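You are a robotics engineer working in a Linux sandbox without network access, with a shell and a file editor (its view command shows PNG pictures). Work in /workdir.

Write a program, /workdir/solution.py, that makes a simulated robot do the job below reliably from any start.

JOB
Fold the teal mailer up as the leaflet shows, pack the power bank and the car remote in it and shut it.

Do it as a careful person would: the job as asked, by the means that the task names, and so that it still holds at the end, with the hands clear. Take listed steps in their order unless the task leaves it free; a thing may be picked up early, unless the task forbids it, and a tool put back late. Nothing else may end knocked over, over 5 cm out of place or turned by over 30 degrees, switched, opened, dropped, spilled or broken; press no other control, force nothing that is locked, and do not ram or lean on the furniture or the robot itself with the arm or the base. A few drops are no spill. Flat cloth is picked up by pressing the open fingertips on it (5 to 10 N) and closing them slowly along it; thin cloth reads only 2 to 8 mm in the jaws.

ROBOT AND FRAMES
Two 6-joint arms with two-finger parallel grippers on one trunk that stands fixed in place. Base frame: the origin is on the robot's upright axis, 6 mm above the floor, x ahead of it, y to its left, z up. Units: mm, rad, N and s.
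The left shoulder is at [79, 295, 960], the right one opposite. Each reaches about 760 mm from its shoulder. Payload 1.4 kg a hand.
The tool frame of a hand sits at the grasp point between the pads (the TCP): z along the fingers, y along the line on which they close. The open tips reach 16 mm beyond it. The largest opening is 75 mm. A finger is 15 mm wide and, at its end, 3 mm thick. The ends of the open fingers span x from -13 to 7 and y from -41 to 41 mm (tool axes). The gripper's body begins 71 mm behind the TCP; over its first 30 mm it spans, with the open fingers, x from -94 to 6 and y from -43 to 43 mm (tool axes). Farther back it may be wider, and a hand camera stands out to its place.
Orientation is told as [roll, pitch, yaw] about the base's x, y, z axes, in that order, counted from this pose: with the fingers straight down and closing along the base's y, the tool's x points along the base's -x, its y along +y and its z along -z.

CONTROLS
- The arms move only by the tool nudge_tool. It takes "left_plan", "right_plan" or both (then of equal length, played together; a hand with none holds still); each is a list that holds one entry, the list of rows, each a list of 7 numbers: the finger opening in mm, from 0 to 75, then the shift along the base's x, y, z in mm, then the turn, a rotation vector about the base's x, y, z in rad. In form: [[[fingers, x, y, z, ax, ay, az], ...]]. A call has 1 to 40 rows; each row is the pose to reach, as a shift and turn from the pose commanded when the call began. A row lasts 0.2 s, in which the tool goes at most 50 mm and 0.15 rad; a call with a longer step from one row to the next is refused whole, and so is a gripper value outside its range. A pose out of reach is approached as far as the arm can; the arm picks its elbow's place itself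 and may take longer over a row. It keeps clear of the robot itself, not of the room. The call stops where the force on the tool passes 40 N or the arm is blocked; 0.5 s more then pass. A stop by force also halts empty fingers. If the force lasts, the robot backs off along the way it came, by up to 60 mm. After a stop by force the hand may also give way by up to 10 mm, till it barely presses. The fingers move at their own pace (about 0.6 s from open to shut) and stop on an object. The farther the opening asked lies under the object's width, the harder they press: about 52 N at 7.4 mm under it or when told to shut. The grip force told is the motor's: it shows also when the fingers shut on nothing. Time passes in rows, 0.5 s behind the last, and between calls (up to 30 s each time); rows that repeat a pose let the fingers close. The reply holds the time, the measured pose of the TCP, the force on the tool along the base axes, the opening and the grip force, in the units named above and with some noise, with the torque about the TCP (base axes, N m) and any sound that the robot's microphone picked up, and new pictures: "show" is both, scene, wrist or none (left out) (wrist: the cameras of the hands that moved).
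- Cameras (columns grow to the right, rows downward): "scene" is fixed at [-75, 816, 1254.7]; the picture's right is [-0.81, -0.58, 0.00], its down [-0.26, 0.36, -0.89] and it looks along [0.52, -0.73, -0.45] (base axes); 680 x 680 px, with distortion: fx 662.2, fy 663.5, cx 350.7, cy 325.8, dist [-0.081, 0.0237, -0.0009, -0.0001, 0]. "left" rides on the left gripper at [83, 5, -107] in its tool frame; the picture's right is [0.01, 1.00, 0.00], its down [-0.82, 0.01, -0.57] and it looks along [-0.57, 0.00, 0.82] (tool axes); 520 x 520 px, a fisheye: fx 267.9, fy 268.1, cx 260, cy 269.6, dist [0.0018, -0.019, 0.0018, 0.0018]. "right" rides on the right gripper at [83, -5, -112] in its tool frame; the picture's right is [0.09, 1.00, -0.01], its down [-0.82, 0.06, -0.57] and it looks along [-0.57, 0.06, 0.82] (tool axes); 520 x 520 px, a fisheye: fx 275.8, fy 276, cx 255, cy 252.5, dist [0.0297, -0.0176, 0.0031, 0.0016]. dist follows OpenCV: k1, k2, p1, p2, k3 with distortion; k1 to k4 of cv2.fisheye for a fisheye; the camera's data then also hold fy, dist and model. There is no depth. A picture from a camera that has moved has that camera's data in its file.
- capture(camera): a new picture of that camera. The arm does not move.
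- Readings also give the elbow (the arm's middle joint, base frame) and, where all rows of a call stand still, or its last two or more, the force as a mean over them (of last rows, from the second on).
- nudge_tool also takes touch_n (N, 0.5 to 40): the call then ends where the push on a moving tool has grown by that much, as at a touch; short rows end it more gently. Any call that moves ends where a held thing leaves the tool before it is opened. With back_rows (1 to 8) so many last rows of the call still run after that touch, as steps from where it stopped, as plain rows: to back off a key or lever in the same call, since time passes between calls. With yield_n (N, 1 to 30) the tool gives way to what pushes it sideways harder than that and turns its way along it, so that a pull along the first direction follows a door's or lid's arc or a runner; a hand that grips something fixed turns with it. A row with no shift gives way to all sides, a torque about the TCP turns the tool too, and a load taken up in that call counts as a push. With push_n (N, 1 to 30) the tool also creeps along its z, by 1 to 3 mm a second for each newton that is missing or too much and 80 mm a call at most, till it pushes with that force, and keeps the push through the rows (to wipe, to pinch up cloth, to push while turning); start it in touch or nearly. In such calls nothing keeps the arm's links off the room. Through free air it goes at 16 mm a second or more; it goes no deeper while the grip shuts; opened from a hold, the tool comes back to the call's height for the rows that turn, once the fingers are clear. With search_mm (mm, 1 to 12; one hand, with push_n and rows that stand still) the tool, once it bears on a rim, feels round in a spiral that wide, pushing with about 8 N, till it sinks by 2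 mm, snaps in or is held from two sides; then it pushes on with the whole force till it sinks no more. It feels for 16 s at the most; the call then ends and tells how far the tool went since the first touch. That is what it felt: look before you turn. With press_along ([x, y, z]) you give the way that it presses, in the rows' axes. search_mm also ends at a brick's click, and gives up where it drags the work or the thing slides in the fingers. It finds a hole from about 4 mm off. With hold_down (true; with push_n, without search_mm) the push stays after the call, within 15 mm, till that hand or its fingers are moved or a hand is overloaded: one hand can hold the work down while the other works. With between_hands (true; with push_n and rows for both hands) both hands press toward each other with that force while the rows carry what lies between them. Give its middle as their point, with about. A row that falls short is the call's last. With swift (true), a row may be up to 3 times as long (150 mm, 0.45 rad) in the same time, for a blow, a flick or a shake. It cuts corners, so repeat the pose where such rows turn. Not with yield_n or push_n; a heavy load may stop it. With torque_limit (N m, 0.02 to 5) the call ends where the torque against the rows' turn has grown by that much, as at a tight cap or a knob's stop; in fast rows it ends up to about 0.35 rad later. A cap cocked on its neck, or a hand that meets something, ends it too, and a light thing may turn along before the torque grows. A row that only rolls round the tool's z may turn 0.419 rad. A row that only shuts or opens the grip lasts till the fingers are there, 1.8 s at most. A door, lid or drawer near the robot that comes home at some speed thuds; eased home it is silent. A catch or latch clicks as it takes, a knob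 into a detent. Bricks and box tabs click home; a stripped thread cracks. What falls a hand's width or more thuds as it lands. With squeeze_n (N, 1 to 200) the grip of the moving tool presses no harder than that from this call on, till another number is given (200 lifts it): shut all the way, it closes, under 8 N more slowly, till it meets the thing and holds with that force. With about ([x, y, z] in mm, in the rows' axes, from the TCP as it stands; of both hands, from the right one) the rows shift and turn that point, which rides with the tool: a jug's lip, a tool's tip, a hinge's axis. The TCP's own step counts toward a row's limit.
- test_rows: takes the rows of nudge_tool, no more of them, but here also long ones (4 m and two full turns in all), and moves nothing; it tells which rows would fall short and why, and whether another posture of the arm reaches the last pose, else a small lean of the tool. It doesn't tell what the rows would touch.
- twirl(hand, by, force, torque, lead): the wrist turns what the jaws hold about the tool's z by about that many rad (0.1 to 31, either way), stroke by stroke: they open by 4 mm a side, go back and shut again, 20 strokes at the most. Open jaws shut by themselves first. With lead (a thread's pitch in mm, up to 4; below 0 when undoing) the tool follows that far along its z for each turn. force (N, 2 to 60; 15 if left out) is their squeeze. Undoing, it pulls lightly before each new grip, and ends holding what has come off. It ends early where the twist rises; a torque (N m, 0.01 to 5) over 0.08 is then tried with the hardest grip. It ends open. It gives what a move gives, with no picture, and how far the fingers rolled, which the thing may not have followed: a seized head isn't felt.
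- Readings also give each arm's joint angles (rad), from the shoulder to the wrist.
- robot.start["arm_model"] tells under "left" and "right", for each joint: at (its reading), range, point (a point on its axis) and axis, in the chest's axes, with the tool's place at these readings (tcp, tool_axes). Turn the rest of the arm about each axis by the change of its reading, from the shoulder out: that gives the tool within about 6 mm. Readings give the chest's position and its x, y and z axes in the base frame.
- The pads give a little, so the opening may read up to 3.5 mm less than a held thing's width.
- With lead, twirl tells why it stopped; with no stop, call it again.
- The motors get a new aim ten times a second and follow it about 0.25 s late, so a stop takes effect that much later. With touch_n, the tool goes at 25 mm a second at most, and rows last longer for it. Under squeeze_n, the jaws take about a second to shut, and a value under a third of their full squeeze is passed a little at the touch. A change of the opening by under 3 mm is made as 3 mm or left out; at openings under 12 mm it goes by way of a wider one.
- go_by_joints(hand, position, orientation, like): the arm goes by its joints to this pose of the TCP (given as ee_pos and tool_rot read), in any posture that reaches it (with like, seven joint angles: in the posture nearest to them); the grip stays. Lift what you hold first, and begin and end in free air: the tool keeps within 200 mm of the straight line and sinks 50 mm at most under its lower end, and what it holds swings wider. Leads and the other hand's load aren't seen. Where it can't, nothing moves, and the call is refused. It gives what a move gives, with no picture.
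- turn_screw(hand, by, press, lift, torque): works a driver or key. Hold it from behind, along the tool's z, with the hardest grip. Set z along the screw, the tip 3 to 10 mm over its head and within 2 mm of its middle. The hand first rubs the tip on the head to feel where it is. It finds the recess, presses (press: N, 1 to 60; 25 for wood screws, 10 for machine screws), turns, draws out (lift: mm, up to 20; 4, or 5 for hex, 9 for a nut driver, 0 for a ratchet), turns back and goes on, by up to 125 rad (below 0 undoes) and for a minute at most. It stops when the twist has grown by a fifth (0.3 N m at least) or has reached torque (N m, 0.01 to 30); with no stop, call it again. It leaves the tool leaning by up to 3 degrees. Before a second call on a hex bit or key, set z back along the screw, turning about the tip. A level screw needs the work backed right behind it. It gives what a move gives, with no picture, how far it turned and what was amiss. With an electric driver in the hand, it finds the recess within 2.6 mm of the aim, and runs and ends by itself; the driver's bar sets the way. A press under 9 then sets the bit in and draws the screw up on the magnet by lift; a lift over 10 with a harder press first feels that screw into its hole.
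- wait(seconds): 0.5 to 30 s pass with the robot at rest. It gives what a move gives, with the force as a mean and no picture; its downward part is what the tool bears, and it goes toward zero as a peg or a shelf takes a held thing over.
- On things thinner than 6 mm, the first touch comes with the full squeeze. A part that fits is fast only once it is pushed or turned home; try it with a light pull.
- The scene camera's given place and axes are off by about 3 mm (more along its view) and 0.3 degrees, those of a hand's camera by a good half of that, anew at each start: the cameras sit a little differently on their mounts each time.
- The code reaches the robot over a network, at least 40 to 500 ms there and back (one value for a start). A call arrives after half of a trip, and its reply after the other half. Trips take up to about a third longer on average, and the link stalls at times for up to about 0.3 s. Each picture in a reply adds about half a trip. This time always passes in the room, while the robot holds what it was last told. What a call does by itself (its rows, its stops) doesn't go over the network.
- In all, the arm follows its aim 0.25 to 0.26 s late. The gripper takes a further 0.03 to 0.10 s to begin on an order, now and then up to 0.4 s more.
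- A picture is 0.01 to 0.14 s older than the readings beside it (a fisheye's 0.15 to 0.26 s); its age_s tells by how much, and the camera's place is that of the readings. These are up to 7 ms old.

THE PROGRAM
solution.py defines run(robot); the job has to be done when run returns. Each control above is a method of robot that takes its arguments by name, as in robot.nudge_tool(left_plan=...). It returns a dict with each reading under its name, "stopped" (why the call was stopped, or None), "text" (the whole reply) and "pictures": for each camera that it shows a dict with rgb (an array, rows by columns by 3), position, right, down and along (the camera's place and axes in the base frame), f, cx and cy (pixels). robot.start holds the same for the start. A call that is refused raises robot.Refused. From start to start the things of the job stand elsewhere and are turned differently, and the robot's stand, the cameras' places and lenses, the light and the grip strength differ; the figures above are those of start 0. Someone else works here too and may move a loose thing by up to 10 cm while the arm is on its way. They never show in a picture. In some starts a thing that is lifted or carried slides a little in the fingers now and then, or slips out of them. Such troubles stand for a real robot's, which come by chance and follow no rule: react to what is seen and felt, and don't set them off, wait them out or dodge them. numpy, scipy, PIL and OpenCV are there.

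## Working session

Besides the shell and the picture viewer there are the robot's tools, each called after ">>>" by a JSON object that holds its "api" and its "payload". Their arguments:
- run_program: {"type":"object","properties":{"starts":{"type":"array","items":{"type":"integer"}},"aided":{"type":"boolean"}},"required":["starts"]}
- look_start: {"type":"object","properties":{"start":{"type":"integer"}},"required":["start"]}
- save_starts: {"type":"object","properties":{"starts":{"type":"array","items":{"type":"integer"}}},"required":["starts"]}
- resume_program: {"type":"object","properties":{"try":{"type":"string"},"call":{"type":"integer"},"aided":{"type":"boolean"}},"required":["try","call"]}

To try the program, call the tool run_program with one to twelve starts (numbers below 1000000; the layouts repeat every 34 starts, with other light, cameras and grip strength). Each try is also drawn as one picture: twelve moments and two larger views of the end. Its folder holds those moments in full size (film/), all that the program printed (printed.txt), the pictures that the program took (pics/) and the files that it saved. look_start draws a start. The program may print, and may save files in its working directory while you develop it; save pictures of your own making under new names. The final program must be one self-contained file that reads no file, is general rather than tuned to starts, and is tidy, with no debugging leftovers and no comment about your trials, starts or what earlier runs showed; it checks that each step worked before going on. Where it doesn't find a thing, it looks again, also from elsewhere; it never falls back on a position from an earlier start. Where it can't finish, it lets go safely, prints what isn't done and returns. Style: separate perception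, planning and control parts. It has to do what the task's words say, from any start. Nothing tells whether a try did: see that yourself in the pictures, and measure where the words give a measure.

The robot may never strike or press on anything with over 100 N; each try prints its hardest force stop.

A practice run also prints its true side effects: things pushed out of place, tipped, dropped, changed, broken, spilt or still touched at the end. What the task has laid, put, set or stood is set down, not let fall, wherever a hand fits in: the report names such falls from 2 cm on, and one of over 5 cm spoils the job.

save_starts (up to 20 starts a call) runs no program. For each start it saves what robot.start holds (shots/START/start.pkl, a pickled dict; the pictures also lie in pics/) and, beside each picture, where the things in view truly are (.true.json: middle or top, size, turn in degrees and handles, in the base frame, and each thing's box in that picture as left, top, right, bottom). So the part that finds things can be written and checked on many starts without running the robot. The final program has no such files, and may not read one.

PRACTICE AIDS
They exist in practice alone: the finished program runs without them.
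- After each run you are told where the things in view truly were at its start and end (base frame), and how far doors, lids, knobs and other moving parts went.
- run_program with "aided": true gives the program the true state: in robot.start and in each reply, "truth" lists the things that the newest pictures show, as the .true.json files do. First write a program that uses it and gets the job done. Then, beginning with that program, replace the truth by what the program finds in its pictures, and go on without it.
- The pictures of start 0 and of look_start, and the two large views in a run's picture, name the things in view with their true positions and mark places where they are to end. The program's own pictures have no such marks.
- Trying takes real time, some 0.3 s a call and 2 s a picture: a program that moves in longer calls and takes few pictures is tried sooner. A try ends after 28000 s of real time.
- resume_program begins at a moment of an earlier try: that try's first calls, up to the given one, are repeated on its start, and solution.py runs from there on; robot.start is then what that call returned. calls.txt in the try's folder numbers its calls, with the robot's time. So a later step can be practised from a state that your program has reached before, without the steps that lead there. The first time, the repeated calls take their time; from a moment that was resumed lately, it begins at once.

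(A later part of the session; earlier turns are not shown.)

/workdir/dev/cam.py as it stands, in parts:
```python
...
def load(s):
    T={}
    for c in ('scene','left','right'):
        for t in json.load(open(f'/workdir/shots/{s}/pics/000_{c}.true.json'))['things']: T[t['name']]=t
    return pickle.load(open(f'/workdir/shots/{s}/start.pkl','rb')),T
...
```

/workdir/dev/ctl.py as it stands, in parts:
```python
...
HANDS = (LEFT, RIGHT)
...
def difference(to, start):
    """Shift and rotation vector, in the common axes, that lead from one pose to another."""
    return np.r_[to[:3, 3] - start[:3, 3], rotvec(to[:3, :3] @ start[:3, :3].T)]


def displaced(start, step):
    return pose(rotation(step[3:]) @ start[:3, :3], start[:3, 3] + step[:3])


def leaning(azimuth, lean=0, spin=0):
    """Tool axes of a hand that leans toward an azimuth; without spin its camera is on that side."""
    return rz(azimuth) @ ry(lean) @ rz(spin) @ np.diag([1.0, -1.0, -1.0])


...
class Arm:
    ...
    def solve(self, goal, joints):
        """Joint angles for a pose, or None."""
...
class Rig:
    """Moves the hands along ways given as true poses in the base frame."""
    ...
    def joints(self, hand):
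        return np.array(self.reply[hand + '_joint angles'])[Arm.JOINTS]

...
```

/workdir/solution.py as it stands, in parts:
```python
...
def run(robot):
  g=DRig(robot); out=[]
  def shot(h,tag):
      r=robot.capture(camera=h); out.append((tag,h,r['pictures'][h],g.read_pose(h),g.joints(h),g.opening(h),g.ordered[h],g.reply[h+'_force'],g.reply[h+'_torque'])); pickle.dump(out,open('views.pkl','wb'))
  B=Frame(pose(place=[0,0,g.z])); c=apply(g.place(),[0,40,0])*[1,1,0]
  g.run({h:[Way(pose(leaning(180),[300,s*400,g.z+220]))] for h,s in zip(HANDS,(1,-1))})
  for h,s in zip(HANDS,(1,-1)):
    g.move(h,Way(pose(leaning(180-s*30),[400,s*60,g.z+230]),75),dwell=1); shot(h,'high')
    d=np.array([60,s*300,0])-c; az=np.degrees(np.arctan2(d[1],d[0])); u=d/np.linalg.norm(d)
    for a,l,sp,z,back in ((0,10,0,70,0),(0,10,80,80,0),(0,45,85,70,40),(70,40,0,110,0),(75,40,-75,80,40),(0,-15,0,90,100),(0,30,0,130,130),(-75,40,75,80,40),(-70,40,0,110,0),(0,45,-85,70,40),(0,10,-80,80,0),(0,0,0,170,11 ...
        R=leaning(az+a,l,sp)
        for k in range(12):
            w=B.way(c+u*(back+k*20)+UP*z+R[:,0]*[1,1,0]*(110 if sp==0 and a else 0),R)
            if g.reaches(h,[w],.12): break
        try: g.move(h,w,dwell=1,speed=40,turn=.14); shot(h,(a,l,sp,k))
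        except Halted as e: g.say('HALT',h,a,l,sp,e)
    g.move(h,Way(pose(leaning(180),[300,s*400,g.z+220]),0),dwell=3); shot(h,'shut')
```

>>> {"api": "run_program", "payload": {"starts": [27,0,15]}}

```text
start 27: the program crashed; ended at 3 s after 1 calls; force stops 0; side effects: none; picture: runs/026_start27/film.png
truly, at the start (base frame, mm): teal mailer middle [452.0, -17.0, 734.0], turned -91.0 degrees; power bank middle [521.0, 287.0, 740.0], turned -98.0 degrees; teal mailer inside top [456.0, -17.0, 735.0], turned -91.0 degrees; car remote middle [495.0, -349.0, 741.0], turned -1.0 degrees; teal mailer left front ear middle [373.0, 91.0, 734.0], turned to -0.0 degrees (shut 90.0, open 0.0); teal mailer front wall middle [371.0, -17.0, 734.0], turned to 0.0 degrees (shut 90.0, open 0.0); teal mailer left outer wall middle [453.0, 100.0, 734.0], turned to -0.0 degrees (shut 90.0, open 0.0); teal mailer left wall top middle [454.0, 132.0, 734.0], turned to 0.0 degrees (shut 90.0, open 0.0); teal mailer right front ear middle [371.0, -124.0, 734.0], turned to -0.0 degrees (shut 90.0, open 0.0); teal mailer left inner wall middle [454.0, 164.0, 734.0], turned to 0.0 degrees (shut 90.0, open 0.0); teal mailer right outer wall middle [451.0, -135.0, 734.0], turned to -0.0 degrees (shut 90.0, open 0.0); teal mailer right wall top middle [451.0, -167.0, 734.0], turned to 0.0 degrees (shut 90.0, open 0.0); teal mailer right inner wall middle [450.0, -199.0, 734.0], turned to 0.0 degrees (shut 90.0, open 0.0); teal mailer left back ear middle [533.0, 90.0, 734.0], turned to 0.0 degrees (shut 90.0, open 0.0); teal mailer back wall middle [534.0, -18.0, 734.0], turned to -0.0 degrees (shut 90.0, open 0.0); teal mailer right back ear middle [531.0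, -126.0, 734.0], turned to 0.0 degrees (shut 90.0, open 0.0)
truly, at the end (base frame, mm): teal mailer middle [452.0, -17.0, 734.0], turned -91.0 degrees; power bank middle [521.0, 287.0, 740.0], turned -98.0 degrees; teal mailer inside top [456.0, -17.0, 735.0], turned -91.0 degrees; car remote middle [495.0, -349.0, 741.0], turned -1.0 degrees; teal mailer right inner wall middle [450.0, -199.0, 734.0], turned to 0.0 degrees (shut 90.0, open 0.0); teal mailer right wall top middle [451.0, -167.0, 734.0], turned to 0.0 degrees (shut 90.0, open 0.0); teal mailer left inner wall middle [454.0, 164.0, 734.0], turned to 0.0 degrees (shut 90.0, open 0.0); teal mailer right front ear middle [371.0, -124.0, 734.0], turned to -0.0 degrees (shut 90.0, open 0.0); teal mailer left wall top middle [454.0, 132.0, 734.0], turned to 0.0 degrees (shut 90.0, open 0.0); teal mailer right outer wall middle [451.0, -135.0, 734.0], turned to -0.0 degrees (shut 90.0, open 0.0); teal mailer left front ear middle [373.0, 91.0, 734.0], turned to -0.0 degrees (shut 90.0, open 0.0); teal mailer left outer wall middle [453.0, 100.0, 734.0], turned to -0.0 degrees (shut 90.0, open 0.0); teal mailer right back ear middle [531.0, -126.0, 734.0], turned to 0.0 degrees (shut 90.0, open 0.0); teal mailer left back ear middle [533.0, 90.0, 734.0], turned to 0.0 degrees (shut 90.0, open 0.0); teal mailer front wall middle [371.0, -17.0, 734.0], turned to 0.0 degrees (shut 90.0, open 0.0)
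truly, parts that move: teal mailer left front ear turns from 90 (shut) to 0 (open) degrees: -0 at the start, -0 to -0 on the way, -0 at the end; teal mailer front wall turns from 90 (shut) to 0 (open) degrees: 0 at the start, 0 to 0 on the way, 0 at the end; teal mailer left outer wall turns from 90 (shut) to 0 (open) degrees: -0 at the start, -0 to -0 on the way, -0 at the end; teal mailer left wall top turns from 90 (shut) to 0 (open) degrees: 0 at the start, 0 to 0 on the way, 0 at the end; teal mailer right front ear turns from 90 (shut) to 0 (open) degrees: -0 at the start, -0 to -0 on the way, -0 at the end; teal mailer left inner wall turns from 90 (shut) to 0 (open) degrees: 0 at the start, 0 to 0 on the way, 0 at the end; teal mailer right outer wall turns from 90 (shut) to 0 (open) degrees: -0 at the start, -0 to -0 on the way, -0 at the end; teal mailer right wall top turns from 90 (shut) to 0 (open) degrees: 0 at the start, 0 to 0 on the way, 0 at the end
Traceback (most recent call last):
  File "solution.py", line 11, in run
    g.move(h,Way(pose(leaning(180-s*30),[400,s*60,g.z+230]),75),dwell=1); shot(h,'high')
    ~~~~~~^^^^^^^^^^^^^^^^^^^^^^^^^^^^^^^^^^^^^^^^^^^^^^^^^^^^^^^^^^^^^^
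  File "/workdir/dev/ctl.py", line 214, in move
    self.run({hand: ways}, **options)
    ~~~~~~~~^^^^^^^^^^^^^^^^^^^^^^^^^
  File "/workdir/dev/dbg.py", line 36, in run
    try: super().run(plans,**k)
         ~~~~~~~~~~~^^^^^^^^^^^
  File "/workdir/dev/ctl.py", line 198, in run
    rows = {hand: some + some[-1:] * dwell for hand, some in self.rows(plans, speed, turn).items()}
                                                             ~~~~~~~~~^^^^^^^^^^^^^^^^^^^^
  File "/workdir/dev/ctl.py", line 187, in rows
    goal, joints[hand] = self.arms[hand].command(way, joints[hand])
                         ~~~~~~~~~~~~~~~~~~~~~~~^^^^^^^^^^^^^^^^^^^
  File "/workdir/dev/ctl.py", line 144, in command
    raise Halted('out of reach: %s %s' % (way.pose[:3, 3].round(), joints.round(2)))
ctl.Halted: out of reach: [400.  60. 964.] [0.61 0.84 0.7  1.6  1.57 0.08]

start 0: the program crashed; ended at 2 s after 1 calls; force stops 0; side effects: none; picture: runs/026_start0/film.png
truly, at the start (base frame, mm): teal mailer middle [460.0, -10.0, 736.0], turned 77.0 degrees; power bank middle [431.0, 468.0, 743.0], turned -153.0 degrees; teal mailer inside top [456.0, -9.0, 737.0], turned 77.0 degrees; car remote middle [590.0, -259.0, 742.0], turned 85.0 degrees; teal mailer right lid wing middle [324.0, 121.0, 736.0], turned to 0.0 degrees (shut 90.0, open 0.0); teal mailer right back ear middle [406.0, 113.0, 736.0], turned to 0.0 degrees (shut 90.0, open 0.0); teal mailer right inner wall middle [500.0, 167.0, 736.0], turned to 0.0 degrees (shut 90.0, open 0.0); teal mailer right wall top middle [493.0, 136.0, 736.0], turned to 0.0 degrees (shut 90.0, open 0.0); teal mailer right outer wall middle [486.0, 104.0, 736.0], turned to -0.0 degrees (shut 90.0, open 0.0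); teal mailer lid middle [303.0, 25.0, 736.0], turned to -0.0 degrees (shut 90.0, open 0.0); teal mailer tuck flap middle [229.0, 42.0, 736.0], turned to -0.0 degrees (shut 90.0, open 0.0); teal mailer back wall middle [381.0, 8.0, 736.0], turned to -0.0 degrees (shut 90.0, open 0.0); teal mailer right front ear middle [562.0, 77.0, 736.0], turned to -0.0 degrees (shut 90.0, open 0.0); teal mailer left inner wall middle [420.0, -187.0, 736.0], turned to 0.0 degrees (shut 90.0, open 0.0); teal mailer left lid wing middle [281.0, -70.0, 736.0], turned to 0.0 degrees (shut 90.0, open 0.0); teal mailer left wall top middle [427.0, -156.0, 736.0], turned to 0.0 degrees (shut 90.0, open 0.0)
truly, at the end (base frame, mm): teal mailer middle [460.0, -10.0, 736.0], turned 77.0 degrees; power bank middle [431.0, 468.0, 743.0], turned -153.0 degrees; teal mailer inside top [456.0, -9.0, 737.0], turned 77.0 degrees; car remote middle [590.0, -259.0, 742.0], turned 85.0 degrees; teal mailer left inner wall middle [420.0, -187.0, 736.0], turned to 0.0 degrees (shut 90.0, open 0.0); teal mailer left wall top middle [427.0, -156.0, 736.0], turned to 0.0 degrees (shut 90.0, open 0.0); teal mailer right lid wing middle [324.0, 121.0, 736.0], turned to 0.0 degrees (shut 90.0, open 0.0); teal mailer right back ear middle [406.0, 113.0, 736.0], turned to 0.0 degrees (shut 90.0, open 0.0); teal mailer right inner wall middle [500.0, 167.0, 736.0], turned to 0.0 degrees (shut 90.0, open 0.0); teal mailer left outer wall middle [434.0, -125.0, 736.0], turned to -0.0 degrees (shut 90.0, open 0.0); teal mailer left back ear middle [358.0, -98.0, 736.0], turned to 0.0 degrees (shut 90.0, open 0.0); teal mailer right wall top middle [493.0, 136.0, 736.0], turned to 0.0 degrees (shut 90.0, open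 0.0); teal mailer left lid wing middle [281.0, -70.0, 736.0], turned to 0.0 degrees (shut 90.0, open 0.0); teal mailer left front ear middle [515.0, -133.0, 736.0], turned to -0.0 degrees (shut 90.0, open 0.0); teal mailer right outer wall middle [486.0, 104.0, 736.0], turned to -0.0 degrees (shut 90.0, open 0.0); teal mailer tuck flap middle [229.0, 42.0, 736.0], turned to -0.0 degrees (shut 90.0, open 0.0)
truly, parts that move: teal mailer right lid wing turns from 90 (shut) to 0 (open) degrees: 0 at the start, 0 to 0 on the way, 0 at the end; teal mailer right back ear turns from 90 (shut) to 0 (open) degrees: 0 at the start, 0 to 0 on the way, 0 at the end; teal mailer right inner wall turns from 90 (shut) to 0 (open) degrees: 0 at the start, 0 to 0 on the way, 0 at the end; teal mailer right wall top turns from 90 (shut) to 0 (open) degrees: 0 at the start, 0 to 0 on the way, 0 at the end; teal mailer right outer wall turns from 90 (shut) to 0 (open) degrees: -0 at the start, -0 to -0 on the way, -0 at the end; teal mailer lid turns from 90 (shut) to 0 (open) degrees: -0 at the start, -0 to -0 on the way, -0 at the end; teal mailer tuck flap turns from 90 (shut) to 0 (open) degrees: -0 at the start, -0 to -0 on the way, -0 at the end; teal mailer back wall turns from 90 (shut) to 0 (open) degrees: -0 at the start, -0 to -0 on the way, -0 at the end
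Traceback (most recent call last):
  File "solution.py", line 11, in run
    g.move(h,Way(pose(leaning(180-s*30),[400,s*60,g.z+230]),75),dwell=1); shot(h,'high')
    ~~~~~~^^^^^^^^^^^^^^^^^^^^^^^^^^^^^^^^^^^^^^^^^^^^^^^^^^^^^^^^^^^^^^
  File "/workdir/dev/ctl.py", line 214, in move
    self.run({hand: ways}, **options)
    ~~~~~~~~^^^^^^^^^^^^^^^^^^^^^^^^^
  File "/workdir/dev/dbg.py", line 36, in run
    try: super().run(plans,**k)
         ~~~~~~~~~~~^^^^^^^^^^^
  File "/workdir/dev/ctl.py", line 198, in run
    rows = {hand: some + some[-1:] * dwell for hand, some in self.rows(plans, speed, turn).items()}
                                                             ~~~~~~~~~^^^^^^^^^^^^^^^^^^^^
  File "/workdir/dev/ctl.py", line 187, in rows
    goal, joints[hand] = self.arms[hand].command(way, joints[hand])
                         ~~~~~~~~~~~~~~~~~~~~~~~^^^^^^^^^^^^^^^^^^^
  File "/workdir/dev/ctl.py", line 144, in command
    raise Halted('out of reach: %s %s' % (way.pose[:3, 3].round(), joints.round(2)))
ctl.Halted: out of reach: [400.  60. 966.] [0.61 0.85 0.68 1.62 1.57 0.08]

start 15: the program crashed; ended at 1 s after 1 calls; force stops 0; side effects: none; picture: runs/026_start15/film.png
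truly, at the start (base frame, mm): teal mailer middle [307.0, 205.0, 735.0], turned 155.0 degrees; power bank middle [358.0, 375.0, 742.0], turned -124.0 degrees; teal mailer inside top [305.0, 202.0, 737.0], turned 155.0 degrees; car remote middle [547.0, -147.0, 742.0], turned -63.0 degrees; teal mailer right front ear middle [243.0, 323.0, 735.0], turned to -0.0 degrees (shut 90.0, open 0.0); teal mailer front wall middle [341.0, 279.0, 735.0], turned to 0.0 degrees (shut 90.0, open 0.0); teal mailer right outer wall middle [200.0, 255.0, 735.0], turned to -0.0 degrees (shut 90.0, open 0.0); teal mailer right wall top middle [171.0, 268.0, 735.0], turned to 0.0 degrees (shut 90.0, open 0.0); teal mailer right inner wall middle [142.0, 282.0, 735.0], turned to 0.0 degrees (shut 90.0, open 0.0); teal mailer left front ear middle [438.0, 232.0, 735.0], turned to -0.0 degrees (shut 90.0, open 0.0); teal mailer right back ear middle [175.0, 178.0, 735.0], turned to 0.0 degrees (shut 90.0, open 0.0); teal mailer back wall middle [272.0, 131.0, 735.0], turned to -0.0 degrees (shut 90.0, open 0.0); teal mailer left outer wall middle [413.0, 156.0, 735.0], turned to -0.0 degrees (shut 90.0, open 0.0); teal mailer left wall top middle [443.0, 142.0, 735.0], turned to 0.0 degrees (shut 90.0, open 0.0); teal mailer left back ear middle [371.0, 87.0, 735.0], turned to 0.0 degrees (shut 90.0, open 0.0); teal mailer left inner wall middle [472.0, 129.0, 735.0], turned to 0.0 degrees (shut 90.0, open 0.0)
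truly, at the end (base frame, mm): teal mailer middle [307.0, 205.0, 735.0], turned 155.0 degrees; power bank middle [358.0, 375.0, 742.0], turned -124.0 degrees; teal mailer inside top [305.0, 202.0, 737.0], turned 155.0 degrees; car remote middle [547.0, -147.0, 742.0], turned -63.0 degrees; teal mailer right front ear middle [243.0, 323.0, 735.0], turned to -0.0 degrees (shut 90.0, open 0.0); teal mailer front wall middle [341.0, 279.0, 735.0], turned to 0.0 degrees (shut 90.0, open 0.0); teal mailer right outer wall middle [200.0, 255.0, 735.0], turned to -0.0 degrees (shut 90.0, open 0.0); teal mailer right wall top middle [171.0, 268.0, 735.0], turned to 0.0 degrees (shut 90.0, open 0.0); teal mailer right inner wall middle [142.0, 282.0, 735.0], turned to 0.0 degrees (shut 90.0, open 0.0); teal mailer left front ear middle [438.0, 232.0, 735.0], turned to -0.0 degrees (shut 90.0, open 0.0); teal mailer right back ear middle [175.0, 178.0, 735.0], turned to 0.0 degrees (shut 90.0, open 0.0); teal mailer left outer wall middle [413.0, 156.0, 735.0], turned to -0.0 degrees (shut 90.0, open 0.0); teal mailer back wall middle [272.0, 131.0, 735.0], turned to -0.0 degrees (shut 90.0, open 0.0); teal mailer left wall top middle [443.0, 142.0, 735.0], turned to 0.0 degrees (shut 90.0, open 0.0); teal mailer left back ear middle [371.0, 87.0, 735.0], turned to 0.0 degrees (shut 90.0, open 0.0); teal mailer left inner wall middle [472.0, 129.0, 735.0], turned to 0.0 degrees (shut 90.0, open 0.0)
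truly, parts that move: teal mailer right front ear turns from 90 (shut) to 0 (open) degrees: -0 at the start, -0 to -0 on the way, -0 at the end; teal mailer front wall turns from 90 (shut) to 0 (open) degrees: 0 at the start, 0 to 0 on the way, 0 at the end; teal mailer right outer wall turns from 90 (shut) to 0 (open) degrees: -0 at the start, -0 to -0 on the way, -0 at the end; teal mailer right wall top turns from 90 (shut) to 0 (open) degrees: 0 at the start, 0 to 0 on the way, 0 at the end; teal mailer right inner wall turns from 90 (shut) to 0 (open) degrees: 0 at the start, 0 to 0 on the way, 0 at the end; teal mailer left front ear turns from 90 (shut) to 0 (open) degrees: -0 at the start, -0 to -0 on the way, -0 at the end; teal mailer right back ear turns from 90 (shut) to 0 (open) degrees: 0 at the start, 0 to 0 on the way, 0 at the end; teal mailer back wall turns from 90 (shut) to 0 (open) degrees: -0 at the start, -0 to -0 on the way, -0 at the end
Traceback (most recent call last):
  File "solution.py", line 11, in run
    g.move(h,Way(pose(leaning(180-s*30),[400,s*60,g.z+230]),75),dwell=1); shot(h,'high')
    ~~~~~~^^^^^^^^^^^^^^^^^^^^^^^^^^^^^^^^^^^^^^^^^^^^^^^^^^^^^^^^^^^^^^
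  File "/workdir/dev/ctl.py", line 214, in move
    self.run({hand: ways}, **options)
    ~~~~~~~~^^^^^^^^^^^^^^^^^^^^^^^^^
  File "/workdir/dev/dbg.py", line 36, in run
    try: super().run(plans,**k)
         ~~~~~~~~~~~^^^^^^^^^^^
  File "/workdir/dev/ctl.py", line 198, in run
    rows = {hand: some + some[-1:] * dwell for hand, some in self.rows(plans, speed, turn).items()}
                                                             ~~~~~~~~~^^^^^^^^^^^^^^^^^^^^
  File "/workdir/dev/ctl.py", line 187, in rows
    goal, joints[hand] = self.arms[hand].command(way, joints[hand])
                         ~~~~~~~~~~~~~~~~~~~~~~~^^^^^^^^^^^^^^^^^^^
  File "/workdir/dev/ctl.py", line 144, in command
    raise Halted('out of reach: %s %s' % (way.pose[:3, 3].round(), joints.round(2)))
ctl.Halted: out of reach: [400.  60. 966.] [0.61 0.85 0.68 1.62 1.57 0.08]
```

```bash
cd /workdir && cat > dev/mock.py <<'E'
"""python dev/mock.py START [x y yaw]: kinematic dry run of solution.py"""
import sys,os,runpy; sys.path.insert(0,'/workdir/dev')
from ctl import *
import cam
from scipy.spatial.transform import Rotation as Rot
class Mock:
    class Refused(Exception): pass
    def __init__(s,n,at=None):
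        d,T=cam.load(n); s.start=dict(d); 
        if at: T['teal mailer']['centre'][:2]=at[:2]; T['teal mailer']['yaw']=at[2]
        s.start['truth']=list(T.values()); s.r=dict(s.start); s.g=Rig(s); s.q={h:s.g.joints(h) for h in HANDS}; s.P=dict(s.g.ordered); s.trace=[]
    def nudge_tool(s,**k):
        s.r=r=dict(s.r); r['stopped']=None; A=dict(s.P); hs=[h for h in HANDS if h+'_plan' in k]
        for i in range(len(k[hs[0]+'_plan'][0])):
            for h in hs:
                row=k[h+'_plan'][0][i]; G=displaced(A[h],np.array(row[1:])); d=difference(G,s.P[h])
                assert np.linalg.norm(d[:3])<=50 and np.linalg.norm(d[3:])<=.15 and 0<=row[0]<=75
                q=s.g.arms[h].solve(G,s.q[h]); L=s.g.arms[h].limits
                if q is None or (q<L[:,0]).any() or (q>L[:,1]).any(): print('MOCK: row out of reach',h,G[:3,3].round(),q if q is None else q.round(2))
                if q is not None: s.q[h]=q
                s.P[h]=G; r[h+'_ee_pos']=G[:3,3].tolist(); r[h+'_tool_rot']=Rot.from_matrix(G[:3,:3]@leaning(180).T).as_euler('xyz').tolist()
                r[h+'_joint angles']=np.insert(s.q[h],2,0).tolist(); r[h+'_opening']=max(row[0],62) if k.get('squeeze_n',200)<15 and row[0]>20 else row[0]
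            r['time']+=.2; s.trace.append((dict(s.P),{h:r[h+'_opening'] for h in HANDS},dict(s.q)))
        r['time']+=.7; return r
    def capture(s,camera): return dict(s.r)
    def wait(s,seconds): return dict(s.r)
    def test_rows(s,**k): return dict(text='')
if __name__=='__main__':
    n=int(sys.argv[1]); os.makedirs('/tmp/mock_start%d'%n,exist_ok=True); os.chdir('/tmp/mock_start%d'%n)
    m=Mock(n,list(map(float,sys.argv[2:]))); runpy.run_path('/workdir/solution.py')['run'](m)
    print('mock ok, %.0f s'%m.r['time'],[l.strip() for l in open('log.txt') if 'HALT' in l])
E
sed -i 's/leaning(180-s\*30),\[400,s\*60,g.z+230\]/leaning(180-s*30,8),[370,s*90,g.z+220]/; s/\[300,s\*400,g.z+220\]/[280,s*400,g.z+200]/g' solution.py
for s in 27 0; do python dev/mock.py $s; done
```

```text
mock ok, 73 s []
mock ok, 72 s []
```

```bash
cd /workdir && ls && ls dev runs | head -80 && cat solution.py
```

```text
dev
geo.py
pics
runs
shots
show.sh
solution.py
start0
summ.py
dev:
__pycache__
cal.pkl
cal0.py
cam.py
ctl.py
dbg.py
exp.py
flat.py
lib.py
mock.py
mont.py
see.py
steps.py

runs:
003_start3
004_start14
004_start27
005_start3
006_start27
007_start27
008_start27
009_start27
010_start27
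011_start27
012_start27
013_start27
014_start27
015_start27
016_start27
017_start27
018_start27
019_start27
020_start27
021_start27
022_start27
023_start27
024_start27
025_start27
026_start0
026_start15
026_start27
import sys; sys.path.insert(0,'/workdir/dev')
from dbg import *
from steps import *
def run(robot):
  g=DRig(robot); out=[]
  def shot(h,tag):
      r=robot.capture(camera=h); out.append((tag,h,r['pictures'][h],g.read_pose(h),g.joints(h),g.opening(h),g.ordered[h],g.reply[h+'_force'],g.reply[h+'_torque'])); pickle.dump(out,open('views.pkl','wb'))
  B=Frame(pose(place=[0,0,g.z])); c=apply(g.place(),[0,40,0])*[1,1,0]
  g.run({h:[Way(pose(leaning(180),[280,s*400,g.z+200]))] for h,s in zip(HANDS,(1,-1))})
  for h,s in zip(HANDS,(1,-1)):
    g.move(h,Way(pose(leaning(180-s*30,8),[370,s*90,g.z+220]),75),dwell=1); shot(h,'high')
    d=np.array([60,s*300,0])-c; az=np.degrees(np.arctan2(d[1],d[0])); u=d/np.linalg.norm(d)
    for a,l,sp,z,back in ((0,10,0,70,0),(0,10,80,80,0),(0,45,85,70,40),(70,40,0,110,0),(75,40,-75,80,40),(0,-15,0,90,100),(0,30,0,130,130),(-75,40,75,80,40),(-70,40,0,110,0),(0,45,-85,70,40),(0,10,-80,80,0),(0,0,0,170,110)):
        R=leaning(az+a,l,sp)
        for k in range(12):
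            w=B.way(c+u*(back+k*20)+UP*z+R[:,0]*[1,1,0]*(110 if sp==0 and a else 0),R)
            if g.reaches(h,[w],.12): break
        try: g.move(h,w,dwell=1,speed=40,turn=.14); shot(h,(a,l,sp,k))
        except Halted as e: g.say('HALT',h,a,l,sp,e)
    g.move(h,Way(pose(leaning(180),[280,s*400,g.z+200]),0),dwell=3); shot(h,'shut')
```

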